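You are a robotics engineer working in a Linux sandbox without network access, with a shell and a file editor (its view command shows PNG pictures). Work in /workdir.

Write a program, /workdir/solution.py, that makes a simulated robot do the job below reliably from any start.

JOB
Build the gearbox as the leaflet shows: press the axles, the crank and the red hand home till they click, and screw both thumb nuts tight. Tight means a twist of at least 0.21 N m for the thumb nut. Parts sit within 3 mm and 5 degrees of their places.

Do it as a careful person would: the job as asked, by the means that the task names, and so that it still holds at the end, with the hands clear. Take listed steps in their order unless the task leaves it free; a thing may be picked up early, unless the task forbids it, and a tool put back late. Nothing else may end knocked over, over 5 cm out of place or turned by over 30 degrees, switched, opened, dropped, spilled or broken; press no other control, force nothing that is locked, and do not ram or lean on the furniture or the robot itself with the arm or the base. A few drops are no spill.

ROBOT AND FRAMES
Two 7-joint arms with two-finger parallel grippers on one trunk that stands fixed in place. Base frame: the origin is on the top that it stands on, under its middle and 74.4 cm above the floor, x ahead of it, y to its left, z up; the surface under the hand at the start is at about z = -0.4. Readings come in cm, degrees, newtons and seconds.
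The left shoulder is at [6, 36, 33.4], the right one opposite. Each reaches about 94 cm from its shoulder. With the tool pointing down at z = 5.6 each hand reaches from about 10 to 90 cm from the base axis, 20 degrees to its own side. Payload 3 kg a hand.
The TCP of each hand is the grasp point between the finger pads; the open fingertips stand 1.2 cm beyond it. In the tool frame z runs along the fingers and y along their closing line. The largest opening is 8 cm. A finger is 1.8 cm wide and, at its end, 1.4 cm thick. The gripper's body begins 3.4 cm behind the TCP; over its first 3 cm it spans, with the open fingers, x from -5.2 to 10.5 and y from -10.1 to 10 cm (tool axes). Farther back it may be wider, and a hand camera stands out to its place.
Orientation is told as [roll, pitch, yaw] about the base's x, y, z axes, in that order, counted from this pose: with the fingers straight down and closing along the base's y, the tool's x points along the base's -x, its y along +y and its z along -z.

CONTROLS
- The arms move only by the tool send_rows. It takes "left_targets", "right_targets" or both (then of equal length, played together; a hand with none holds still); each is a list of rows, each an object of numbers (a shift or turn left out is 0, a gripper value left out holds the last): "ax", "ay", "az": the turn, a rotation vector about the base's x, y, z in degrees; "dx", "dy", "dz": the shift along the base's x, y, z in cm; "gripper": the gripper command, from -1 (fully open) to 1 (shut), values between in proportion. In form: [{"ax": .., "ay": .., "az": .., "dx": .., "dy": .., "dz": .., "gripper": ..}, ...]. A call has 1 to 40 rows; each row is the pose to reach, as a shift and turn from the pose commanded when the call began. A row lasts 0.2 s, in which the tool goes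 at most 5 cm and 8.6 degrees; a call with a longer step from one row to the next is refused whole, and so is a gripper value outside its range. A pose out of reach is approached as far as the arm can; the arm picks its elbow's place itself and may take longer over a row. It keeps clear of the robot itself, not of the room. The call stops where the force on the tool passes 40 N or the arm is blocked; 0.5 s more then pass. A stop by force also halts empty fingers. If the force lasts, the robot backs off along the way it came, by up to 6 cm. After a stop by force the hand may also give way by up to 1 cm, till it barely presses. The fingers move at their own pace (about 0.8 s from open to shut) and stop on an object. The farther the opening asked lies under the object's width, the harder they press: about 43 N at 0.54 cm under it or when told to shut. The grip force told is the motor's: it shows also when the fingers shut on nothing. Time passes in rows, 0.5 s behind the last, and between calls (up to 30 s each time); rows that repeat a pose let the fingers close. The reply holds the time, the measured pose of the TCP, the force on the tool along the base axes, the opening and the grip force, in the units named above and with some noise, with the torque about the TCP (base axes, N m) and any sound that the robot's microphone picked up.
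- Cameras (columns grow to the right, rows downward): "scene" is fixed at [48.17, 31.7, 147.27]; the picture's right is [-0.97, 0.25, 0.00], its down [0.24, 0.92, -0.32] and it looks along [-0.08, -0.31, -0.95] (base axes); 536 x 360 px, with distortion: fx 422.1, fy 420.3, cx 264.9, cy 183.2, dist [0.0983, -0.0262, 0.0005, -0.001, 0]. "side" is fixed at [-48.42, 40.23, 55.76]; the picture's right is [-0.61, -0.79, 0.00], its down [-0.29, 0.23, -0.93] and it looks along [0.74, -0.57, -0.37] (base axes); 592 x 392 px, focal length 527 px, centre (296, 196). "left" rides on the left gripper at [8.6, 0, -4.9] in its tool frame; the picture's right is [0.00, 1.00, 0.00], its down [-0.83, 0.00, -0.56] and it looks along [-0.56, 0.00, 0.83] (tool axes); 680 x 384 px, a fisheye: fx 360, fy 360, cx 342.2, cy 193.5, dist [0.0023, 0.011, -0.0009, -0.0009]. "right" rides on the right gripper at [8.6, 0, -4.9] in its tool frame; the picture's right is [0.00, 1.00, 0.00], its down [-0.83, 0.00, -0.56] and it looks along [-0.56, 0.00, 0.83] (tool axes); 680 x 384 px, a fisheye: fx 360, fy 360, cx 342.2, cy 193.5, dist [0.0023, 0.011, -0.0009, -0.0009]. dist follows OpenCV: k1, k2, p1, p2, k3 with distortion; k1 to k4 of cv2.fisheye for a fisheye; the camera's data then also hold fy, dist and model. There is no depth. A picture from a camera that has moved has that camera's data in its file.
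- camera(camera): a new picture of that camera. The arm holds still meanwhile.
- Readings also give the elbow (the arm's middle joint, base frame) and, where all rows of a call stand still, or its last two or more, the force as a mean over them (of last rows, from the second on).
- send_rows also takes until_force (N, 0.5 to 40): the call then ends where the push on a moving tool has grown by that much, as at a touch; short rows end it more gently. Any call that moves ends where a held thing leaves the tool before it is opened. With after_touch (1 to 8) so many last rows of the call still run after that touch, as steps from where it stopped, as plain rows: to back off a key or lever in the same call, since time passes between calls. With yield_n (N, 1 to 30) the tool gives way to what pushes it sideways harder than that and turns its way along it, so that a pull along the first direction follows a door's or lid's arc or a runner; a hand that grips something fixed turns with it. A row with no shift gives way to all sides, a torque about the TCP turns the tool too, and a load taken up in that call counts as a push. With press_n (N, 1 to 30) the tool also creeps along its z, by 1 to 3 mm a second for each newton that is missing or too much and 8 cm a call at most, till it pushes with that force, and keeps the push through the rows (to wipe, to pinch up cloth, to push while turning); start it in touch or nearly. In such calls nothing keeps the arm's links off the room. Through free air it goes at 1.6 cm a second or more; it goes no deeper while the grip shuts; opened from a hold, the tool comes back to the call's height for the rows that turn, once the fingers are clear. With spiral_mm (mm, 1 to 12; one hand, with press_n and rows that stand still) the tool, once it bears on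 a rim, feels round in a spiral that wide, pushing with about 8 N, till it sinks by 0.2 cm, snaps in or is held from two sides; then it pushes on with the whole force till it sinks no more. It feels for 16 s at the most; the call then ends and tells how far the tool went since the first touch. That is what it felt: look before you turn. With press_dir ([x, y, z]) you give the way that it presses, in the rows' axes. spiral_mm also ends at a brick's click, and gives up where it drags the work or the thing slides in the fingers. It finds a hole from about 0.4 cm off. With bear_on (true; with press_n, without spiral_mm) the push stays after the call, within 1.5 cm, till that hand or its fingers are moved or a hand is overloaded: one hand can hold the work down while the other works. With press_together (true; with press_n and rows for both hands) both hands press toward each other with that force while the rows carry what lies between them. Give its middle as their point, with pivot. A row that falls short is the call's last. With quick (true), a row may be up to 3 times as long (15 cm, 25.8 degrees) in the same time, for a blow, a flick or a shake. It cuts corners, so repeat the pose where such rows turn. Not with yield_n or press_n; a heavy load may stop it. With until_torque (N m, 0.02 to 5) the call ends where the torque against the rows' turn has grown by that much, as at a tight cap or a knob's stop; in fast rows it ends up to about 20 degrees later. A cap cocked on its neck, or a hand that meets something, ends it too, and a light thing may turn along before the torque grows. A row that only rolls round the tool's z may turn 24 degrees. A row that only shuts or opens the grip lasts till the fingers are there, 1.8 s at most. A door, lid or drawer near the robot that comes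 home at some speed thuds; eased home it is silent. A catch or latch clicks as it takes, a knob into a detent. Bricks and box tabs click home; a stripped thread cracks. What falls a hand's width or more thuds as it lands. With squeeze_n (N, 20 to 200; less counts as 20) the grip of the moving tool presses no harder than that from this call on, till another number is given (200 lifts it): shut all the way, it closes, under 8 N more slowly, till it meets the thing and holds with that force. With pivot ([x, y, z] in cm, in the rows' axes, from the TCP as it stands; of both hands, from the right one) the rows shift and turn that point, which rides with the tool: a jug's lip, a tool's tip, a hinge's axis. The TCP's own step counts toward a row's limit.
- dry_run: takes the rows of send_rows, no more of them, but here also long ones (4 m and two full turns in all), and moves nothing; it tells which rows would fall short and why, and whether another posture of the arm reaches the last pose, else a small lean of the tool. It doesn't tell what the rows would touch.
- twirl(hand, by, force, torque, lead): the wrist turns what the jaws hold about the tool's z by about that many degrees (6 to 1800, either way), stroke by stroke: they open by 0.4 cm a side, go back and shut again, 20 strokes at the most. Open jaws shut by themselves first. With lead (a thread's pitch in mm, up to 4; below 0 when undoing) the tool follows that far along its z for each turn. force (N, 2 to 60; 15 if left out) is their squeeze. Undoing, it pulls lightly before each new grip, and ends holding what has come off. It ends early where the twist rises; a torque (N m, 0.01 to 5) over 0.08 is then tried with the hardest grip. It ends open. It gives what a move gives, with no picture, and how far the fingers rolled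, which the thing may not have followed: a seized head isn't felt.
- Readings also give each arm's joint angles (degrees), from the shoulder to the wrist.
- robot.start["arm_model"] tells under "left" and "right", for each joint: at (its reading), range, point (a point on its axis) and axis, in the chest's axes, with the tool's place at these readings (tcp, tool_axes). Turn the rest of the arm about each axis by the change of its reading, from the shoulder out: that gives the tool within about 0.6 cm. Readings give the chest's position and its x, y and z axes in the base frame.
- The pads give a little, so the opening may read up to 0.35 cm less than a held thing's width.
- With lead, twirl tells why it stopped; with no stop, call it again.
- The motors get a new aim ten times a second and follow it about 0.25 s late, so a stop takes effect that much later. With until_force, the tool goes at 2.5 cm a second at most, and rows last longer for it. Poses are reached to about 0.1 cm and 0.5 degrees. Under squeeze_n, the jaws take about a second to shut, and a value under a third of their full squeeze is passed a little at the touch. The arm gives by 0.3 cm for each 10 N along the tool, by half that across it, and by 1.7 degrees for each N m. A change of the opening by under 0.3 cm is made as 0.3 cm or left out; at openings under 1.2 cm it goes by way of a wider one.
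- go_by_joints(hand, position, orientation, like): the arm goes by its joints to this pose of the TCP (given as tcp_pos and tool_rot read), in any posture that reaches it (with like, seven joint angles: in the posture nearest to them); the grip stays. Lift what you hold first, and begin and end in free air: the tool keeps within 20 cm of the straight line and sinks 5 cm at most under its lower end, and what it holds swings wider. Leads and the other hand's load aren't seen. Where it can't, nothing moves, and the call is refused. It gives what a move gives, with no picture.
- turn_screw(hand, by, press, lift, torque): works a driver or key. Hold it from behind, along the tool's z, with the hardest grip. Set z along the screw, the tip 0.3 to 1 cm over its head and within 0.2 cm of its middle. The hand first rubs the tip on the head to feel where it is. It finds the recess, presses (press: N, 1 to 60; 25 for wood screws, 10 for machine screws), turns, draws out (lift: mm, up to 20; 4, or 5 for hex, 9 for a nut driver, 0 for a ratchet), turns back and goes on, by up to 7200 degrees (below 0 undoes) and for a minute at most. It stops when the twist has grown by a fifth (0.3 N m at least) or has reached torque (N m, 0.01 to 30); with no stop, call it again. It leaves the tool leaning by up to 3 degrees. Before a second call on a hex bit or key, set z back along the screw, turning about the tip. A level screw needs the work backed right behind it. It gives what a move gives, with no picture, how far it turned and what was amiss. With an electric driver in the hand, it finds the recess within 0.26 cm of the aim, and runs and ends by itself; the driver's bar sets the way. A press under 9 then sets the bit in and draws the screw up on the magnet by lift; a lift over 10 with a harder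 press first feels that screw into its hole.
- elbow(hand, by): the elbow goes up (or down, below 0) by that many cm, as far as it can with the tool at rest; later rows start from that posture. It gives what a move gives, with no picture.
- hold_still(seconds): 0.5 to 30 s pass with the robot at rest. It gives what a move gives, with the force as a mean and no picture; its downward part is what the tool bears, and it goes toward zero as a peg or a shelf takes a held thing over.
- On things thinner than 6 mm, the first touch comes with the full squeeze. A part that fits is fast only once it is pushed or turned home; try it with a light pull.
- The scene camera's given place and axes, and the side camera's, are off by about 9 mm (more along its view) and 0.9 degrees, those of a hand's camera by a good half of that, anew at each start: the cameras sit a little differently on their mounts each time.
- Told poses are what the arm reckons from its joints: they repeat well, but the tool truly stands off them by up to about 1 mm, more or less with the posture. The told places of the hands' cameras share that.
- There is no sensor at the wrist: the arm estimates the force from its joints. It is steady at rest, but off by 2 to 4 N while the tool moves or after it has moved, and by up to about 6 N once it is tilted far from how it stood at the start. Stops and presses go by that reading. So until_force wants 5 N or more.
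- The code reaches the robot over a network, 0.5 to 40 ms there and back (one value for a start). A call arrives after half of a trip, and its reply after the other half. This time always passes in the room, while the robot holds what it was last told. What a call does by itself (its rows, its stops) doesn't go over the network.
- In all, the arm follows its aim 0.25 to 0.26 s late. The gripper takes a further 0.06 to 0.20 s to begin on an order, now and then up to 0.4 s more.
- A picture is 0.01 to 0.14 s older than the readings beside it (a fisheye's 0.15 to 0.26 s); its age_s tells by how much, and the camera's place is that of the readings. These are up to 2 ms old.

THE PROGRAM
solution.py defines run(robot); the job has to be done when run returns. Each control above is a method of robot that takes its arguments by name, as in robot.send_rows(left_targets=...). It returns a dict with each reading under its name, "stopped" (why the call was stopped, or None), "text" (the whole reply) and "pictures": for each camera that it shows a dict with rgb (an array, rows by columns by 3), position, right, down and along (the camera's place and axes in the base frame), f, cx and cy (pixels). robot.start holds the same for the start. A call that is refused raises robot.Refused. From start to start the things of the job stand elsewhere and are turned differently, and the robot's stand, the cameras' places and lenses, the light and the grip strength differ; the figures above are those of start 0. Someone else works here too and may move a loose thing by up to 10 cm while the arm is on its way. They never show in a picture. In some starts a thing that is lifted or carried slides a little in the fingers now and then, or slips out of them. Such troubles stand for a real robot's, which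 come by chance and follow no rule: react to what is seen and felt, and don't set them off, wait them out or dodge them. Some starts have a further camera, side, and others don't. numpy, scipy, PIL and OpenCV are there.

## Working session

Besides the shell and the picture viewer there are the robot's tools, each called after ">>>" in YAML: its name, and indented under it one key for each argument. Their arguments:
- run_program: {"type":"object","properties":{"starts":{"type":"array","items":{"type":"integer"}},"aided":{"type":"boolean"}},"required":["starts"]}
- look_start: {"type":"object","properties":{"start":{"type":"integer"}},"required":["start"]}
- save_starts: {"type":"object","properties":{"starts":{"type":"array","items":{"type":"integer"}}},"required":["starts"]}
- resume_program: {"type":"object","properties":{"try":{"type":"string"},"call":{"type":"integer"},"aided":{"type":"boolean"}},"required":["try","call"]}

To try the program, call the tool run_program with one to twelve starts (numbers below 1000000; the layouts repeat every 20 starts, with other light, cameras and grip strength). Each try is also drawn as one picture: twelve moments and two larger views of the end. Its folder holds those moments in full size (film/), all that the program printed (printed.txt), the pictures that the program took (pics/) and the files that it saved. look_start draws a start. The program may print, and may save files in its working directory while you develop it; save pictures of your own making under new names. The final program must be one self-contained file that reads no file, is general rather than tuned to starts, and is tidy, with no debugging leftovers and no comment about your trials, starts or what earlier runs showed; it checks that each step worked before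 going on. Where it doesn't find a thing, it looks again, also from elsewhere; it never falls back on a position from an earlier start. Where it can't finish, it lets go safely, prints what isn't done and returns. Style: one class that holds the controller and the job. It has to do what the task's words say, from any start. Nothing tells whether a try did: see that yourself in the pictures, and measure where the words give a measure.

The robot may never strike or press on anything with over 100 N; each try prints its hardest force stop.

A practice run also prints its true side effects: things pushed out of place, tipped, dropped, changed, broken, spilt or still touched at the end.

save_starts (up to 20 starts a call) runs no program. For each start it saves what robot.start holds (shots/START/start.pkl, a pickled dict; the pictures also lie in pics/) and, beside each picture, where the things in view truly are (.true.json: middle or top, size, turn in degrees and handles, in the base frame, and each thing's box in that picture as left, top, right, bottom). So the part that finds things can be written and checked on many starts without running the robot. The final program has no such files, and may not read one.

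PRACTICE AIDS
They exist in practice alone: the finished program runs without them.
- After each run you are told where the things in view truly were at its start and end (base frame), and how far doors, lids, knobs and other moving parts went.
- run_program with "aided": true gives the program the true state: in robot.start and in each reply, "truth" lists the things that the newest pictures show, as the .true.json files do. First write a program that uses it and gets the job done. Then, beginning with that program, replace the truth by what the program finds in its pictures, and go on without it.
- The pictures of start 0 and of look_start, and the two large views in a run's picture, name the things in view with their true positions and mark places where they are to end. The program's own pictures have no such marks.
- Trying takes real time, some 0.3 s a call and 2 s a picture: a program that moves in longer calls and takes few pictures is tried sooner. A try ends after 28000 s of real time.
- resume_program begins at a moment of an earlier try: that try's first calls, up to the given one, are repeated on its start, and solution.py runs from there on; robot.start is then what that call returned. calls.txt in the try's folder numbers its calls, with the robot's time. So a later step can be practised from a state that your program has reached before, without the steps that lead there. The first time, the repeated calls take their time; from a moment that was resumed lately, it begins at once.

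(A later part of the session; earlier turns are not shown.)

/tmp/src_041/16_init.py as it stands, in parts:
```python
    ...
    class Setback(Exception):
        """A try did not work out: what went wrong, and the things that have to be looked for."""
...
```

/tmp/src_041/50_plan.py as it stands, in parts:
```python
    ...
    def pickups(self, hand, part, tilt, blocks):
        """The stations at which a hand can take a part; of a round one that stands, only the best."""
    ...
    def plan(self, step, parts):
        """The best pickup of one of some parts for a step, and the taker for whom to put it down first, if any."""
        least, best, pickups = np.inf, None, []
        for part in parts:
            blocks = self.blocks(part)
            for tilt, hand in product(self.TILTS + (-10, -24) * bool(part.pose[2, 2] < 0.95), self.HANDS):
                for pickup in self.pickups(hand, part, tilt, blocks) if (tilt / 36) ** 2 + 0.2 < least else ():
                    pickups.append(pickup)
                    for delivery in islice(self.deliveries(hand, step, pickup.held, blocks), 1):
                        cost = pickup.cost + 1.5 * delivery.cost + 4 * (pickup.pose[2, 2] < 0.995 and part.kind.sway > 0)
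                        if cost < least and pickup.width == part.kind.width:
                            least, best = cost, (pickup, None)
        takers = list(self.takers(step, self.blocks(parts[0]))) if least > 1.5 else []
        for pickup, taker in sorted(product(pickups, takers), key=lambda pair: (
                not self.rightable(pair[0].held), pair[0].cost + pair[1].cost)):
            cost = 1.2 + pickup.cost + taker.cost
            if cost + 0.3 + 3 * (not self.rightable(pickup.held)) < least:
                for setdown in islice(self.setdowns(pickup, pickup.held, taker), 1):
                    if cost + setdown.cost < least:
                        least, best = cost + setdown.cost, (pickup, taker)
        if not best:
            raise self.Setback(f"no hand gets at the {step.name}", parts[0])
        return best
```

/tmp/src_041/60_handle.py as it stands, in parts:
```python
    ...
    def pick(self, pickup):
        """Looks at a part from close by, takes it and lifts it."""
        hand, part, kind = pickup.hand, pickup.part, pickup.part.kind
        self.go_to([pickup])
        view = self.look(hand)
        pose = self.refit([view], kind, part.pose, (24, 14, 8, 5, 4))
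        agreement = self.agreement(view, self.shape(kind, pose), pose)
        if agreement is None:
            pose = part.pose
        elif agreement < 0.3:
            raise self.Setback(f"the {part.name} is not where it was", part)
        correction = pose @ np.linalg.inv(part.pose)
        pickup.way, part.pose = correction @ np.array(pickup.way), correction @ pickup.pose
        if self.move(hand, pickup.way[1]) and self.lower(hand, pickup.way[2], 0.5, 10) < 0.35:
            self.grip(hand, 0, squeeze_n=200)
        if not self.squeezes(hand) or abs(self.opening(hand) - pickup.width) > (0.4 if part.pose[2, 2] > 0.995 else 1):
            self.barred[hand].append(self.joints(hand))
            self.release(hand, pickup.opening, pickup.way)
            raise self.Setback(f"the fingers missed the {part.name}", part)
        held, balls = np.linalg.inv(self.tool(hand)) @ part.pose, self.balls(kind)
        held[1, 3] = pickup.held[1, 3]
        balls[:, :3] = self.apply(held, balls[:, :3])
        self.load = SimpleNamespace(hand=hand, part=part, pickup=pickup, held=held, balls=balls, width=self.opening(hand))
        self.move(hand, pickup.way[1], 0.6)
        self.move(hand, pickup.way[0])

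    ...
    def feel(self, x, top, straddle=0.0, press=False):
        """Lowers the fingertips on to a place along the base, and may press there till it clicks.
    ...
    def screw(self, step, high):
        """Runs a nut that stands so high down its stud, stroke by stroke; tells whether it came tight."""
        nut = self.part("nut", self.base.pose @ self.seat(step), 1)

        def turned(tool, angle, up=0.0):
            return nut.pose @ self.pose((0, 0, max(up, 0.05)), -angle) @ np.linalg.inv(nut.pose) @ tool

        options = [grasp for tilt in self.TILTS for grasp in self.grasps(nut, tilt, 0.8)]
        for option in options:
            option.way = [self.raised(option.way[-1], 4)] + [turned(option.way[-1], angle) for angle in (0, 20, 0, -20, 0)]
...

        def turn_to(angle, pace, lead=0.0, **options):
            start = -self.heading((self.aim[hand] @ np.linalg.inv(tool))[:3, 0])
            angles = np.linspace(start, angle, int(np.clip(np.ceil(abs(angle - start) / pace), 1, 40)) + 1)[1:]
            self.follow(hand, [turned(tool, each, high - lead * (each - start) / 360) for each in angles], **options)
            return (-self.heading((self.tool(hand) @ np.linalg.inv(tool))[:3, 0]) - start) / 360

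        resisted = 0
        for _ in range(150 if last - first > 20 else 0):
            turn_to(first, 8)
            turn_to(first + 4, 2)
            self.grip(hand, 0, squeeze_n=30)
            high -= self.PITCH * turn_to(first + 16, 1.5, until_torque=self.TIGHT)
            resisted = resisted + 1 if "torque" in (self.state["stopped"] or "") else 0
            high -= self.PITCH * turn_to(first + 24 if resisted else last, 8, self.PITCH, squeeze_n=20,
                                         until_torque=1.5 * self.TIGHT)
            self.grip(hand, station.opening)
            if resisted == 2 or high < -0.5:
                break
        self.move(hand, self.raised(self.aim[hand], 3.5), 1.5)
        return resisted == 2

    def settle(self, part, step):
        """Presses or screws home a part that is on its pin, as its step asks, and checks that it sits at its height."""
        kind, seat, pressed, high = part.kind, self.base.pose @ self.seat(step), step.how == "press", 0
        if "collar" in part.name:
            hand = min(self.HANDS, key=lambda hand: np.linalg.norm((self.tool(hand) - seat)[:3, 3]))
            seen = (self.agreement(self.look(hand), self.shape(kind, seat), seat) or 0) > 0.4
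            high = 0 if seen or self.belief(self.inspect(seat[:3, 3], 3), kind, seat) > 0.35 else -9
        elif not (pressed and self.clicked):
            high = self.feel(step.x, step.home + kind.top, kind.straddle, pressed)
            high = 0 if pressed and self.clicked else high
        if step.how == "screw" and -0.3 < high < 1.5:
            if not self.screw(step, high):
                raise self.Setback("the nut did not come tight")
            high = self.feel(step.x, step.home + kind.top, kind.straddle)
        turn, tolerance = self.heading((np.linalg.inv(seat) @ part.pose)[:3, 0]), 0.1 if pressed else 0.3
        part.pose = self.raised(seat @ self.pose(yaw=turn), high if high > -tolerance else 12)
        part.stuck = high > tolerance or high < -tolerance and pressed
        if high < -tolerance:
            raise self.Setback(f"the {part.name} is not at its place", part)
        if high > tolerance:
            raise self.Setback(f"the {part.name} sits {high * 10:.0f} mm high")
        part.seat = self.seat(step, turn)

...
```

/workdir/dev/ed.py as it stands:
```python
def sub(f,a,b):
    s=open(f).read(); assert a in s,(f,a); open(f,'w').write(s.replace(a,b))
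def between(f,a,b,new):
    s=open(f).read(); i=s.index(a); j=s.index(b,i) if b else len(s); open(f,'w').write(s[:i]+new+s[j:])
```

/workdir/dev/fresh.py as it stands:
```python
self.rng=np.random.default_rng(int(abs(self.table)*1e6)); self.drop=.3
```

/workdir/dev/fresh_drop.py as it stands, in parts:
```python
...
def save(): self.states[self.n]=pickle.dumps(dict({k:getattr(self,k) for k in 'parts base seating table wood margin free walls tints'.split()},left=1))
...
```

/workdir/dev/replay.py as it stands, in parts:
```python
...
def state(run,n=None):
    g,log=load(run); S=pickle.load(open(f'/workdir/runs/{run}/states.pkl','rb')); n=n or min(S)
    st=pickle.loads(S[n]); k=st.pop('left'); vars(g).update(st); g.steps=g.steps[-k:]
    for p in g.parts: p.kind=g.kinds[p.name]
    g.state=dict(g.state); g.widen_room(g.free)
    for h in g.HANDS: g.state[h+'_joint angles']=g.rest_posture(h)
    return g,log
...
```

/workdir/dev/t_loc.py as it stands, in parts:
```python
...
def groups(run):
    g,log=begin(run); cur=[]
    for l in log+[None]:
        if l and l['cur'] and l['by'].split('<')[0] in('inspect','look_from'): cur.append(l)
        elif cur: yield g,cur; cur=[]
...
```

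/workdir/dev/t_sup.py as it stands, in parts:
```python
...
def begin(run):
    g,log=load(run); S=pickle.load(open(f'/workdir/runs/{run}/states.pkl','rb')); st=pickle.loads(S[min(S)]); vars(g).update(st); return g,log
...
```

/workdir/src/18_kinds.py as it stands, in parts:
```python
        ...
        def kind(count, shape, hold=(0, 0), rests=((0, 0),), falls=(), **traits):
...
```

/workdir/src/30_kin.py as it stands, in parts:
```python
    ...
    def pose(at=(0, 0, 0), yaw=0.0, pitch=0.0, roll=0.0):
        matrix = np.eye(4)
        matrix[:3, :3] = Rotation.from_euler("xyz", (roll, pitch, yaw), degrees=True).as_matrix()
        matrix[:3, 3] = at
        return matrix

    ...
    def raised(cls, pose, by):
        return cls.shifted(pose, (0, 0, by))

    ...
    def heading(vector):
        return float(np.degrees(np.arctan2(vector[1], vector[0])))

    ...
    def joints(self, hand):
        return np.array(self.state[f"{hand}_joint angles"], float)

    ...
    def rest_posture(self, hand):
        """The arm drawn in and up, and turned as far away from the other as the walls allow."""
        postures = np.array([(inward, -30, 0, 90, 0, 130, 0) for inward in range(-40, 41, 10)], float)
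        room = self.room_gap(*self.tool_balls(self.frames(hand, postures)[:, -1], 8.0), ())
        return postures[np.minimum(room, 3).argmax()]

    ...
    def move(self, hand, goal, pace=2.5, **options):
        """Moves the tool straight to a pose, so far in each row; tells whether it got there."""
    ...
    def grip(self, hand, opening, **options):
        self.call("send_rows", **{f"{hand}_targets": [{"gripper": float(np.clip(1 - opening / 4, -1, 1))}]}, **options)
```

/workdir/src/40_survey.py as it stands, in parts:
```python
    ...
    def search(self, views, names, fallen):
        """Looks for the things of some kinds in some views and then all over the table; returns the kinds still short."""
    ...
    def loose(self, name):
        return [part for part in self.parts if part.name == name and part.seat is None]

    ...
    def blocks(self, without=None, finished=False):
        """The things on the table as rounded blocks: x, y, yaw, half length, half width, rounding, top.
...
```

```bash
cd /workdir && cat > dev/nuts.py <<'E'
import sys,re,glob
for f in sorted(sum((glob.glob(f'/workdir/runs/{a}*/printed.txt') for a in sys.argv[1:]),[])):
    L=open(f).read().split('\n'); seq=[]; mx=0
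    def g(l):
        b=re.findall(r'\[([^\]]*)\]',l); m=re.search(r'Tz (\S+) op (\S+) (\S+)',l); return float(b[1].split()[2]),*map(float,m.groups())
    for i,l in enumerate(L):
        if ' op ' in l and 'Tz' in l: mx=max(mx,g(l)[3])
        if "{'until_torque'" in l:
            a,b,c,d=g(L[i-1]),g(l),g(L[i+1]),g(L[i+2]); F=b[3]
            seq.append(f"{b[1]-a[1]:.2f}"[1:].replace('0.','-.')*('grew' not in l)+(f"!{abs((b[0]-a[0]+180)%360-180):.0f}" if 'grew' in l else '')+'/'+('!' if 'grew' in L[i+1] else f"{c[1]-d[1]:.2f}"[1:].replace('0.','-.')+f":{abs((c[0]-d[0]+180)%360-180)*10:.0f}"))
        if l.startswith('  feel') and seq: print(f.split('/')[3],round(mx),round(F),len(seq),' '.join(seq[-7:]),l.split()[-1]); seq=[]
E
python3 dev/nuts.py 036 039 041
```

```text
039_start10 33 32 25 .14/.03:0 .00/.08:0 -.01/.06:1 !1/.24:5 .04/.07:0 !2/.23:5 !2/.16:5 0.019
039_start10 33 32 12 .14/-.02:0 .04/-.03:0 -.10/-.03:1 -.06/-.05:0 .08/.12:0 !5/.13:0 !5/.09:5 0.0
039_start21 42 25 13 -.01/-.03:1 -.14/-.01:0 -.10/-.03:1 -.16/.11:1 .08/.15:1 !0/.14:1 !2/.15:1 0.0
039_start21 42 25 16 -.06/.13:5 .14/.03:0 .08/.16:5 .02/.21:6 .05/.24:1 !2/.25:5 !2/.21:6 0.02
039_start23 23 22 45 .25/.12:0 .29/.24:2 -.08/.34:0 !3/.25:0 .23/.14:5 !2/.31:6 !2/.22:0 0.059
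039_start23 23 22 18 .13/.14:5 !2/.22:6 .06/-.08:6 .10/.26:5 .14/.10:0 !1/.14:0 !4/.22:6 0.01
039_start24 23 22 14 -.04/-.04:0 -.07/-.03:1 .02/.17:0 .10/.02:0 .19/.13:0 !3/.09:0 !11/.17:1 0.02
039_start24 23 22 20 .04/! .20/.26:0 .14/! !2/.23:1 .04/.29:1 !1/.20:0 !1/.13:1 0.029
039_start25 36 27 26 .21/.12:0 !2/.08:0 -.01/.00:0 .07/.11:0 .05/.25:0 !3/.27:6 !5/.24:0 0.03
039_start25 36 27 15 -.23/-.02:0 -.04/.09:1 !10/.23:0 .13/.05:0 .09/.15:5 !7/-.05:5 !3/.13:5 0.001
039_start35 35 28 12 -.12/-.02:0 .18/.00:2 -.03/.00:1 -.03/.09:2 .08/.12:3 !2/.15:2 !5/.04:2 0.08
039_start35 35 29 18 .11/.13:0 .02/.15:0 .05/.18:5 !1/.12:0 .02/.13:5 !2/.25:6 !1/.29:5 0.0
041_start2 42 25 17 .18/.15:0 .11/.09:2 .04/.12:0 .01/.16:5 .15/.15:0 !1/.15:6 .08/.20:0 0.02
041_start2 42 25 4 !1/.23:6 .24/.16:0 !1/.24:6 !1/.15:3 0.0
041_start2 42 24 28 .01/-.02:0 .00/-.02:0 .16/! .15/.24:0 .21/.22:0 !8/.07:0 !9/.06:0 0.06
041_start21 42 25 19 -.01/.11:1 -.17/! !6/.12:6 -.08/.13:1 .10/.31:1 !3/.24:6 !10/.24:0 0.0
041_start21 42 25 13 .03/.01:0 .12/-.02:0 .01/-.02:1 .02/.06:0 .07/.07:1 !2/.11:0 !10/.02:1 0.04
041_start41 36 28 32 .25/.09:0 .25/.13:1 .20/.13:0 !11/.20:0 .18/.12:1 !7/.22:5 !2/.20:0 -0.031
041_start41 36 27 12 .03/.00:0 .19/-.03:0 .00/-.03:0 .09/-.10:0 .13/.06:0 !10/.14:1 !6/-.07:0 -0.01
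041_start5 39 27 20 .20/.03:0 .23/.23:0 .02/-.05:0 .19/.00:1 .06/! !10/.19:0 !7/.12:0 0.02
041_start5 39 29 12 -.07/.00:1 .05/-.03:0 -.02/.04:0 -.13/-.01:0 .09/.25:6 !2/.19:1 !4/.14:5 -0.019
041_start6 24 23 25 -.05/-.01:1 .09/.10:2 !4/-.05:0 -.08/-.10:0 -.04/.18:0 !4/.04:0 !7/.02:0 0.039
041_start6 24 23 26 .17/.09:1 .20/-.03:1 .01/.16:1 !3/.17:5 .01/-.02:1 !5/.07:0 !3/.07:0 -0.02
```

```bash
cd /workdir && sed "s/' '.join(seq\[-7:\])/''.join('X' if s[0]=='!' else 'x' if '!' in s else '.' for s in seq)/" dev/nuts.py > dev/nuts2.py; python3 dev/nuts2.py 03 041; grep -h "grew" runs/041_start6/printed.txt | head -2 | cut -c1-260; grep -i -l "crack" runs/*/printed.txt
```

```text
    #732 r send {'until_torque': 0.3} [26.56 24.84 10.82] [ -0.1 -19.9 179. ] F [-1.1 -0.9  0. ] Tz 0.2 op 2.93 22.5 the torque grew by the amount asked 
    #834 r send {'until_torque': 0.3} [26.41 24.81 10.27] [   0.1  -20.  -177.6] F [-1.  -1.1 -0.7] Tz 0.02 op 2.93 23.4 the torque grew by the amount asked Traceback (most recent call last):
  File "/workdir/dev/nuts2.py", line 9, in <module>
    a,b,c,d=g(L[i-1]),g(l),g(L[i+1]),g(L[i+2]); F=b[3]
            ~^^^^^^^^
  File "/workdir/dev/nuts2.py", line 5, in g
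    b=re.findall(r'\[([^\]]*)\]',l); m=re.search(r'Tz (\S+) op (\S+) (\S+)',l); return float(b[1].split()[2]),*map(float,m.groups())
                                                                                             ~^^^
IndexError: list index out of range
```

```bash
cd /workdir && python3 dev/nuts2.py 039 041; ls runs | sed 's/_.*//' | uniq | tr '\n' ' '; grep -l "twirl" runs/*/solution.py | head -3
```

```text
039_start10 33 32 25 .....................X.XX 0.019
039_start10 33 32 12 ..........XX 0.0
039_start21 42 25 13 ..X........XX 0.0
039_start21 42 25 16 ..............XX 0.02
039_start23 23 22 45 .............................X.......X...X.XX 0.059
039_start23 23 22 18 ..........X.X...XX 0.01
039_start24 23 22 14 ............XX 0.02
039_start24 23 22 20 .............x.xX.XX 0.029
039_start25 36 27 26 ....................X...XX 0.03
039_start25 36 27 15 .......x..X..XX 0.001
039_start35 35 28 12 ..........XX 0.08
039_start35 35 29 18 ..............X.XX 0.0
041_start2 42 25 17 ...............X. 0.02
041_start2 42 25 4 X.XX 0.0
041_start2 42 24 28 .xx.x.xx.xxxxx.........x..XX 0.06
041_start21 42 25 19 .......X.X...xX..XX 0.0
041_start21 42 25 13 ...........XX 0.04
041_start41 36 28 32 ............................X.XX -0.031
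041_start41 36 27 12 ..........XX -0.01
041_start5 39 27 20 .................xXX 0.02
041_start5 39 29 12 ..........XX -0.019
041_start6 24 23 25 ...X................X..XX 0.039
041_start6 24 23 26 ................X.X...X.XX -0.02
002 003 004 005 006 007 008 009 010 011 012 013 014 015 016 017 018 019 020 021 022 023 024 025 026 027 028 029 030 031 032 034 035 036 037 038 039 040 041 runs/013_start3/solution.py
runs/014_start0/solution.py
runs/015_start10/solution.py
```

```bash
cd /workdir && for n in 013 015 016 018 020 022 024 026 029 031 034; do f=$(ls runs/${n}_*/solution.py | head -1); echo "$n: $(grep -hE 'twirl|until_torque|squeeze_n' $f | sed 's/  */ /g' | cut -c1-130 | tr '\n' '|')"; done; grep -h -i "twir" runs/01[345]_*/printed.txt | sed 's/  */ /g' | cut -c1-420 | tail -8
```

```text
013:  self.grip(hand, 0, squeeze_n=200)| self.call("twirl", hand=hand, by=1800, force=25, torque=0.3, lead=1.25)|
015:  self.grip(hand, 0, squeeze_n=200)| self.call("twirl", hand=hand, by=1800, force=25, torque=0.3, lead=1.25)|
016:  self.grip(hand, 0, squeeze_n=200)| self.call("twirl", hand=hand, by=1800, force=25, torque=0.3, lead=1.25)|
018:  self.grip(hand, 0, squeeze_n=200)| self.call("twirl", hand=hand, by=1800, force=25, torque=0.3, lead=1.25)|
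020:  self.grip(hand, 0, squeeze_n=200)| self.call("twirl", hand=hand, by=1800, force=25, torque=0.3, lead=1.25)|
022:  self.grip(hand, 0, squeeze_n=200)| self.call("twirl", hand=hand, by=1800, force=25, torque=0.3, lead=1.25)|
024:  self.grip(hand, 0, squeeze_n=200)| self.call("twirl", hand=hand, by=1800, force=25, torque=0.3, lead=1.25)|
026:  self.grip(hand, 0, squeeze_n=200)| self.grip(h,3.9); roll(-(self.limits[h][6].mean()+150-self.joints(h)[6]) if h=='left' else -(self.joints(h)[6]-self.limits[h][6].| ok=roll(300,lead=.125,until_torque=0.2); tz(3); self.look(h)| self.call("twirl", hand=h, by=1800, force=15, torque=0.3, lead=1.25); print(self.state['text'][-300:],foot()); self.aim[h]=self.t| self.grip(h,3.9); roll(self.SIDE[h]*(self.joints(h)[6]-self.limits[h][6].mean())); roll(4,1); tz(); self.grip(h,0,squeeze_n=200);|
029:  self.grip(hand, 0, squeeze_n=200)| self.grip(h,3.9); roll(-(self.limits[h][6].mean()+150-self.joints(h)[6]) if h=='left' else -(self.joints(h)[6]-self.limits[h][6].| ok=roll(300,lead=.125,until_torque=0.2); tz(3); self.look(h)| self.call("twirl", hand=h, by=1800, force=15, torque=0.3, lead=1.25); print(self.state['text'][-300:],foot()); self.aim[h]=self.t| self.grip(h,3.9); roll(self.SIDE[h]*(self.joints(h)[6]-self.limits[h][6].mean())); roll(4,1); tz(); self.grip(h,0,squeeze_n=200);|
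031:  self.grip(hand, 0, squeeze_n=200)| self.grip(h,3.9); roll(-(self.limits[h][6].mean()+150-self.joints(h)[6]) if h=='left' else -(self.joints(h)[6]-self.limits[h][6].| ok=roll(300,lead=.125,until_torque=0.2); tz(3); self.look(h)| self.call("twirl", hand=h, by=1800, force=15, torque=0.3, lead=1.25); print(self.state['text'][-300:],foot()); self.aim[h]=self.t| self.grip(h,3.9); roll(self.SIDE[h]*(self.joints(h)[6]-self.limits[h][6].mean())); roll(4,1); tz(); self.grip(h,0,squeeze_n=200);|
034:  self.grip(hand, 0, squeeze_n=200)| self.grip(hand, 0, squeeze_n=200)| high -= self.PITCH * turn_to(first + 16, 1.5, until_torque=self.TIGHT)| high -= self.PITCH * turn_to(last, 8, self.PITCH, squeeze_n=20, until_torque=1.5 * self.TIGHT)|
```

```bash
cd /workdir && for r in runs/026_* runs/029_* runs/030_* runs/031_* runs/032_*; do if grep -q "twir\|until_torque" $r/printed.txt; then echo "== $r"; grep -vE "go_b|look" $r/printed.txt | sed 's/  */ /g; s/\[ /[/g' | cut -c1-330 | tail -n 32 | grep -v "^ *$"; fi; done | head -70
```

```text
== runs/031_start25
 #672 l send [30.03 7.04 9.52] [0. -0.9 -160.4] F [0.4 -1.8 -0.1] Tz -0.02 op 2.92 35.7 
 t 1189.3 real 1691 [3.8 4.1 44.4 160.1 -6.8 17.5 -105.8] [-209. 119.]
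 Tz -0.185 [-0.12, -0.16, -0.23, -0.23]
 #677 l send [30.06 7.04 9.52] [0. -0.9 -168.2] F [0.6 0.3 -0.2] Tz 0.03 op 2.92 34.6 
 t 1195.5 real 1721 [3. 4.2 45.1 159.9 -7.3 17.7 -113.2] [-209. 119.]
 Tz -0.178 [-0.07, -0.24, -0.14, -0.26]
time: 1200.8
left_tcp_pos: [30.07, 7.04, 9.51]
left_tool_rot: [0.0, -0.9, -168.6]
left_ft_force: [1.7, 0.3, -0.2]
left_mean force: [0.87, 0.81, 0.6]
left_wrist_torque: [-0.05, -0.07, -0.24]
left_opening: 2.92
left_finger_force: 34.6
left_joint angles: [2.9, 4.2, 45.1, 159.9, -7.4, 17.7, -113.5]
left_elbow: [13.8, 29.71, 64.5]
right_tcp_pos: [31.63, -35.93, 69.31]
right_tool_rot: [0.1, 10.1, 0.0]
right_ft_force: [0.3, -1.9, -0.3]
right_mean force: [0.33, -1.88, -0.19]
right_wrist_torque: [0.16, -0.15, -0.21]
right_opening: 4.21
right_finger_force: 0.0
right_joint angles: [0.3, -29.9, -0.1, 89.9, 0.1, 130.0, 0.2]
right_elbow: [-2.58, -36.11, 64.89]
chest position: [-0.0, 0.0, 33.42]
chest axes: [[1.0, 0.0, 0.0], [0.0, 1.0, 0.0], [0.0, 0.0, 1.0]]
 foot 8.673362530509275
 #684 l send [30.04 7.02 9.51] [0. -0.8 -168.6] F [1.5 0.3 0.3] Tz -0.15 op 4.21 0.0 
 #685 l send [29.99 7.07 15.66] [0.1 -0.9 -168.6] F [1.6 -0.6 -0.2] Tz -0.1 op 4.21 0.0 
END real 1757
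```

```bash
cd /workdir && ls runs/030* runs/031* runs/032* runs/034* -d; grep -A22 "def screw" runs/031_start25/solution.py | tail -24 | cut -c1-330; grep -vE "go_b|look|^left_|^right_|^chest" runs/031_start25/printed.txt | sed 's/  */ /g; s/\[ /[/g' | cut -c1-230 | tail -n 62 | head -50; grep -n "until_torque': 0.3" runs/034*/printed.txt | sed 's/  */ /g; s/\[ /[/g' | cut -c1-170 | tail -5
```

```text
runs/030_start22
runs/030_start23
runs/030_start24
runs/030_start25
runs/031_start25
runs/032_start31
runs/034_start20
runs/034_start3
    def screw(self,h,foot,step):
        self.move(h,self.raised(self.aim[h],step.home+.3-foot()),0.1,until_force=7); print('  foot',foot()); self.look(h)
        def tz(n=6):
            a=[self.call('hold_still',seconds=.5)[h+'_wrist_torque'][2] for _ in range(n)]; print('      Tz',np.mean(a).round(3),a); return np.mean(a)
        def roll(by,step=23,lead=0,**o):
            n=int(np.ceil(abs(by)/step)); a=self.aim[h]
            ok=self.follow(h,[self.nudged(a,np.array([0,0,-lead*x/360,0,0,-x])) for x in np.linspace(0,by,n+1)[1:]],**o); print('      t',self.state['time'],'real',round(time.time()-self.t0),self.joints(h),self.limits[h][6]); return ok
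        if step.x<0:
          for k in range(12):
            self.grip(h,3.9); roll(-(self.limits[h][6].mean()+150-self.joints(h)[6]) if h=='left' else -(self.joints(h)[6]-self.limits[h][6].mean()+150)); self.grip(h,0,squeeze_n=20); tz(3)
            ok=roll(300,lead=.125,until_torque=0.2); tz(3); self.look(h)
            if not ok: break
        else:
          for k in range(6):
            self.call("twirl", hand=h, by=1800, force=15, torque=0.3, lead=1.25); print(self.state['text'][-300:],foot()); self.aim[h]=self.tool(h); self.look(h)
            if self.state['stopped']: break
        self.grip(h,3.9); roll(self.SIDE[h]*(self.joints(h)[6]-self.limits[h][6].mean())); roll(4,1); tz(); self.grip(h,0,squeeze_n=200); tz()
        for k in range(14):
            roll(2 if k<8 else 8,1); tz(4)
        self.look(h); print(self.state['text'])
def run(robot):
    g=Dev(robot)
    try: g.build()
strokes: 7 8.653499059981414
 #593 l twir {'by': 1800, 'force': 15, 'torque': 0.3, 'lead': 1.25} [30.02 7.01 9.47] [0. -0.9 -42.4] F [-1.8 0.1 1.7] Tz -0.19 op 4.54 0.0 the twist at the wrist rose to the torque asked for {'fingers rolled': 482.0, 'strokes': 7
orce: 0.0
fingers rolled: 482.0
strokes: 7
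stopped: the twist at the wrist rose to the torque asked for 8.633362530509276
 #596 l send [30.02 7.01 9.47] [0. -0.9 -42.4] F [-1.7 0.1 1.6] Tz -0.19 op 3.92 0.0 
 #597 l send [30.03 6.97 9.51] [-0.1 -0.9 -101.1] F [0.6 -0.3 -0.1] Tz -0.12 op 3.92 0.0 
 t 1107.6 real 1342 [9.8 3.7 38.8 160.5 -5.4 16.3 -47.4] [-209. 119.]
 #598 l send [30.01 6.92 9.49] [-0.1 -0.9 -104.8] F [0.1 -1. 0.9] Tz -0.12 op 3.92 0.1 
 t 1108.9 real 1343 [9.5 3.8 39.1 160.4 -5.5 16.3 -51. ] [-209. 119.]
 Tz -0.112 [-0.12, -0.11, -0.12, -0.11, -0.1, -0.11]
 #605 l send {'squeeze_n': 200} [29.99 6.93 9.48] [-0.1 -0.9 -104.8] F [-1.2 -0.1 1.3] Tz -0.08 op 2.88 35.0 
 Tz -0.15 [-0.17, -0.12, -0.12, -0.16, -0.14, -0.19]
 #612 l send [30. 6.94 9.48] [0. -0.9 -106.4] F [0. -0.4 1.5] Tz 0.01 op 2.88 35.3 
 t 1123.2 real 1382 [9.4 3.7 39.2 160.5 -5.6 16.2 -52.5] [-209. 119.]
 Tz -0.158 [-0.12, -0.17, -0.18, -0.16]
 #617 l send [29.99 6.95 9.48] [0. -0.9 -108.4] F [1.5 1. 0.2] Tz 0.03 op 2.92 35.1 
 t 1128.2 real 1406 [9.2 3.7 39.4 160.5 -5.7 16.2 -54.5] [-209. 119.]
 Tz -0.148 [-0.07, -0.17, -0.16, -0.19]
 #622 l send [30. 6.96 9.48] [0. -0.9 -110.3] F [1.2 1.2 0.8] Tz 0.16 op 2.92 34.9 
 t 1133.2 real 1431 [9. 3.7 39.6 160.5 -5.6 16.2 -56.4] [-209. 119.]
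 Tz 0.002 [0.09, 0.02, -0.05, -0.05]
 #627 l send [30. 7.01 9.49] [0. -0.9 -112.2] F [0.9 -1.8 -1.8] Tz 0.17 op 2.92 35.1 
 t 1138.2 real 1456 [8.7 3.7 39.8 160.5 -5.5 16.3 -58.5] [-209. 119.]
 Tz -0.02 [0.07, -0.03, -0.06, -0.06]
 #632 l send [30.01 7.03 9.49] [0. -0.9 -114.2] F [0.8 -1.2 -0.3] Tz 0.24 op 2.92 34.5 
 t 1143.2 real 1482 [8.5 3.7 40. 160.5 -5.5 16.3 -60.5] [-209. 119.]
 Tz 0.035 [0.05, 0.05, 0.06, -0.02]
 #637 l send [30.02 7.05 9.49] [0. -0.9 -116.2] F [0.6 -1.5 0.6] Tz 0.24 op 2.92 35.5 
 t 1148.3 real 1506 [8.3 3.7 40.2 160.5 -5.5 16.3 -62.6] [-209. 119.]
 Tz 0.065 [0.15, 0.07, 0.02, 0.02]
 #642 l send [30.03 7.06 9.49] [0. -0.9 -118.4] F [-0.6 0.9 2.7] Tz 0.05 op 2.92 34.9 
 t 1153.3 real 1528 [8.1 3.7 40.4 160.5 -5.5 16.4 -64.8] [-209. 119.]
 Tz -0.08 [-0.03, -0.08, -0.1, -0.11]
 #647 l send [30.03 7.07 9.5 ] [0. -0.9 -120.2] F [0.1 1.3 1.5] Tz 0.01 op 2.92 35.3 
 t 1158.3 real 1551 [7.9 3.8 40.5 160.5 -5.5 16.4 -66.6] [-209. 119.]
 Tz -0.095 [-0.04, -0.05, -0.16, -0.13]
 #652 l send [30.05 7.08 9.5 ] [0. -0.9 -128.5] F [1.6 -0.5 0. ] Tz 0.02 op 2.92 34.9 
 t 1164.5 real 1579 [7. 3.8 41.4 160.4 -5.6 16.6 -74.9] [-209. 119.]
 Tz -0.118 [-0.04, -0.12, -0.14, -0.17]
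 #657 l send [30.04 7.06 9.51] [0. -0.9 -136.2] F [2.2 -2.1 0.8] Tz 0.14 op 2.88 35.0 
 t 1170.7 real 1610 [6.2 3.9 42.1 160.3 -5.8 16.8 -82.5] [-209. 119.]
 Tz -0.075 [-0.03, -0.11, -0.07, -0.09]
 #662 l send [30.04 7.05 9.51] [0. -0.9 -144.6] F [0.1 -1. 2.7] Tz 0.02 op 2.92 34.9 
 t 1176.9 real 1634 [5.4 3.9 42.9 160.2 -6. 17.1 -90.7] [-209. 119.]
 Tz -0.128 [-0.05, -0.13, -0.15, -0.18]
 #667 l send [30.04 7.05 9.51] [0. -0.9 -152.1] F [1.4 -0.7 1.8] Tz 0.18 op 2.92 35.1 
 t 1183.1 real 1663 [4.6 4. 43.6 160.1 -6.3 17.3 -98. ] [-209. 119.]
 Tz -0.005 [0.1, -0.05, 0.0, -0.07]
runs/034_start3/printed.txt:910: #845 l send {'until_torque': 0.3} [30.49 0.82 10.11] [-0.1 0. 14. ] F [-3.3 4.1 2.1] Tz -0.26 op 2.92 32.8 
runs/034_start3/printed.txt:916: #851 l send {'until_torque': 0.3} [30.54 0.84 10.01] [-0.1 0.1 14. ] F [-0.5 -0.2 -0.9] Tz -0.14 op 2.9 32.8 
runs/034_start3/printed.txt:922: #857 l send {'until_torque': 0.3} [30.56 0.85 10.03] [-0.1 0.1 14.4] F [-1.9 0.4 0.2] Tz 0.08 op 2.9 32.8 
runs/034_start3/printed.txt:928: #863 l send {'until_torque': 0.3} [30.54 0.85 10.05] [0. 0.2 24.4] F [0.1 0.8 1.4] Tz -0.35 op 2.95 33.0 the torque grew by the amount as
runs/034_start3/printed.txt:933: #868 l send {'until_torque': 0.3} [30.54 0.85 10.03] [0. 0.2 25.3] F [-0.6 1. 0.6] Tz -0.25 op 2.95 33.0 the torque grew by the amount as
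```

```bash
cd /workdir && for r in runs/03[4-8]_*; do if grep -q "until_torque'" $r/printed.txt; then echo $r $(grep -B1 "{'until_torque': 0.3" $r/printed.txt | grep -o "squeeze_n.: [0-9]*" | sort -u) $(grep "{'until_torque': 0.3" $r/printed.txt | grep -o "op [0-9.]* [0-9.]*" | sort -k3 | tail -1) $(grep "STEP 1[68]" $r/printed.txt | sed 's/.*base//; s/  */ /g'); fi; done
python3 - <<'E'
import sys; sys.path.insert(0,'dev')
from ed import *
F='src/60_handle.py'
between(F,'''            self.grip(hand, 0, squeeze_n=30)''','''        self.move(hand, self.raised(self.aim[hand], 3.5), 1.5)''','''            self.grip(hand, 0, squeeze_n=20 if high > -0.1 else 40)
            if high <= -0.1:
                turn_to(first + 24, 1.5, until_torque=self.TIGHT)
                resisted += "torque" in (self.state["stopped"] or "")
            if resisted < 2:
                high -= self.PITCH * turn_to(last, 8, self.PITCH, squeeze_n=20, until_torque=1.5 * self.TIGHT)
            self.grip(hand, station.opening)
            if resisted == 2 or high < -0.8:
                break
''')
sub(F,'if last - first > 20 else','if last - first > 30 else')
sub(F,'''"""Runs a nut that stands so high down its stud, stroke by stroke; tells whether it came tight."""''','''"""Runs a nut that stands so high down its stud, stroke by stroke; tells whether it then resisted two twists."""''')
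E
```

```text
runs/034_start20 squeeze_n': 200 op 2.9 29.7 [ 25.75 -18.53 -0.66] -88.35 [ 25.83 -18.62 -0.66] -88.51
runs/034_start3 squeeze_n': 200 op 2.9 33.6 [30.61 15.44 0.05] -90.37 [30.46 15.3 0.05] -89.71
```

```bash
cd /workdir && python3 - <<'E'
import sys; sys.path.insert(0,'dev')
from ed import *
F='src/60_handle.py'
sub(F,'20 if high > -0.1 else 40','20 if high > -0.1 else 35')
sub(F,'''            if not self.screw(step, high):
                raise self.Setback("the nut did not come tight")
            high = self.feel(step.x, step.home + kind.top, kind.straddle)
''','''            high = self.feel(step.x, step.home + kind.top, kind.straddle) if self.screw(step, high) else 1
            if high > 0.2:
                raise self.Setback("the nut did not come tight")
''')
sub(F,'''            self.barred[hand].append(self.joints(hand))
''','''            self.barred[hand].append(pickup.joints)
''')
F='src/50_plan.py'
sub(F,'''                        cost = pickup.cost + 1.5 * delivery.cost + 4 * (pickup.pose[2, 2] < 0.995 and part.kind.sway > 0)
''','''                        askew = pickup.pose[2, 2] < 0.995 or pickup.pose[2, 3] > self.table + 3.5
                        cost = pickup.cost + 1.5 * delivery.cost + 4 * (askew and part.kind.sway > 0)
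''')
E
./mk.sh; cat dev/t_plan3.py | head -40; cat > /tmp/t7.py <<'E'
import sys; sys.path.insert(0,'/workdir/dev')
from t_sup import *
run,name=sys.argv[1:3]
g,log=begin(run)
for p in g.parts: p.kind=g.kinds[p.name]
g.state=dict(g.state)
for h in g.HANDS: g.state[h+'_joint angles']=g.rest_posture(h)
for part in g.loose(name):
  print(part.pose[:3,3].round(1),round(g.heading(part.pose[:3,2])),round(g.heading(part.pose[:3,0])))
  for fin in (0,1):
    for h in g.HANDS:
        print(fin,h,[(t,round(g.heading(-p.way[-1][:3,0])),round(p.width,1),round(p.cost,1)) for t in g.TILTS for p in g.pickups(h,part,t,g.blocks(part,fin))])
E
python3 /tmp/t7.py 041_start21 crank | sed 's/np.float64//g'
```

```text
from replay import *
from multiprocessing import Pool
import io,contextlib,traceback
class Sim(GearboxBuilder):
    def pick(s,p): s.p=p; s.load=SimpleNamespace(hand=p.hand,part=p.part,held=p.held)
    def put_down(s,st):
        d=next(st); p=s.p; print('  relay',s.phase,p.part.name,p.hand,p.part.pose[:2,3].round(),f'tilt {p.tilt} w {p.width:.1f} c {p.cost:.1f} ->',d.pose[:2,3].round(),f'up {d.pose[2,2]:.1f} c {d.cost:.1f} {time.time()-s.t:.0f}s'); p.part.pose=d.pose; s.load=None; s.t=time.time()
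    def thread(s,step):
        p=s.p; d=next(s.deliveries(p.hand,step,p.held,s.blocks()))
        if max(p.cost,d.cost)>2.5 or time.time()-s.t>10 or abs(p.tilt)>35: print('  ',step.name,p.hand,p.part.pose[:2,3].round(),f'tilt {p.tilt} c {p.cost:.1f} d {d.cost:.1f} {time.time()-s.t:.0f}s')
        p.part.pose=s.base.pose@s.seat(step,d.turn); s.load=None
    def go_to(s,st):
        d=next(iter(st),None)
        if d is None or d.cost>1.6 or (abs(d.way[-1][2,2])<.99 and s.what=='screw'): print('    ',s.what,'NONE' if d is None else f'{d.hand} tilt {np.degrees(np.arccos(min(1,-d.way[-1][2,2]))):.0f} c {d.cost:.1f}')
        raise KeyError
    def settle(s,part,step):
        if 'collar' not in part.name:
            s.what='feel '+part.name
            with contextlib.suppress(KeyError): s.feel(step.x,step.home+part.kind.top,part.kind.straddle)
        if step.how=='screw':
            s.what='screw'
            with contextlib.suppress(KeyError): s.screw(step,.8)
        part.seat=s.seat(step)
def sim(g):
    for g.phase,act in (('early',g.make_room),('',g.attempt)):
        for step in g.steps:
            g.t=time.time()
            try:
                for k in range(6):
                    if act(step): break
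                else: raise g.Setback('loop')
            except g.Setback as e:
                q=g.loose(step.name); print('  NOWAY',step.name,e.args[0][:4],[p.pose[:2,3].round() for p in q],f'{time.time()-g.t:.0f}s'); q[0].seat=g.seat(step)
def shifted_layout(a):
    n,*d=a.split(','); g=layout([r for r in SURV if r[9:]==n][0]); g.__class__=Sim
    if d:
        dx,dy=int(d[0]),int(d[1])
        for p in g.parts: p.pose=g.shifted(p.pose,(dx,dy,0))
        W=g.wood.copy(); W[120:150,60:200]=1
        g.wood=np.roll(W,(dx,dy),(0,1)); g.margin=np.roll(g.margin,(dx,dy),(0,1)); g.widen_room(g.free+(dx,dy))
[11.  26.1  0.3] -93 -3
0 left [(-41, 87, (5.1), (3.7))]
0 right [(-20, 147, (2.8), (3.4))]
1 left [(-41, 87, (5.1), (3.7))]
1 right [(-20, 147, (2.8), (3.4))]
```

```bash
cd /workdir && sed -n 40,70p dev/t_plan3.py; ls runs/*start31 -d; python3 /tmp/t7.py 037_start31 "short collar" | sed 's/np.float64//g'; ls runs/037_start31/pics | head -5; python3 -c "
from PIL import Image
a=Image.open('/workdir/runs/037_start31/pics/000_scene.png'); a.resize((a.width*2,a.height*2),3).save('/workdir/v/a.png')"
```

```text
        g.wood=np.roll(W,(dx,dy),(0,1)); g.margin=np.roll(g.margin,(dx,dy),(0,1)); g.widen_room(g.free+(dx,dy))
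        for y in (-36,36): g.wood[:147,130+y-10:130+y+11]=0
    grid=np.array(list(product(range(-20,90),range(-100,101),[g.table]))); g.wood[g.cells(grid[g.block_gaps(grid,g.blocks())<3])]=1
    return g
def one(a):
    b=io.StringIO(); t=time.time()
    with contextlib.redirect_stdout(b):
        g=shifted_layout(a); print(a,'base',g.base.pose[:2,3].round(),round(g.heading(g.base.pose[:3,0])))
        try: sim(g)
        except Exception: print(traceback.format_exc())
    return b.getvalue().replace('\n',f' time {time.time()-t:.0f}\n',1)
if __name__=='__main__':
    for o in Pool(2).imap(one,sys.argv[1:] or [r[9:] for r in SURV]+['21,-1,30','22,1,-10','35,0,10']): print(o,end='',flush=True)
runs/027_start31
runs/032_start31
runs/037_start31
000_left.json
000_left.png
000_right.json
000_right.png
000_scene.jsonTraceback (most recent call last):
  File "/tmp/t7.py", line 4, in <module>
    g,log=begin(run)
          ~~~~~^^^^^
  File "/workdir/dev/t_sup.py", line 7, in begin
    g,log=load(run); S=pickle.load(open(f'/workdir/runs/{run}/states.pkl','rb')); st=pickle.loads(S[min(S)]); vars(g).update(st); return g,log
                                                                                                    ~~~^^^
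ValueError: min() iterable argument is empty
```

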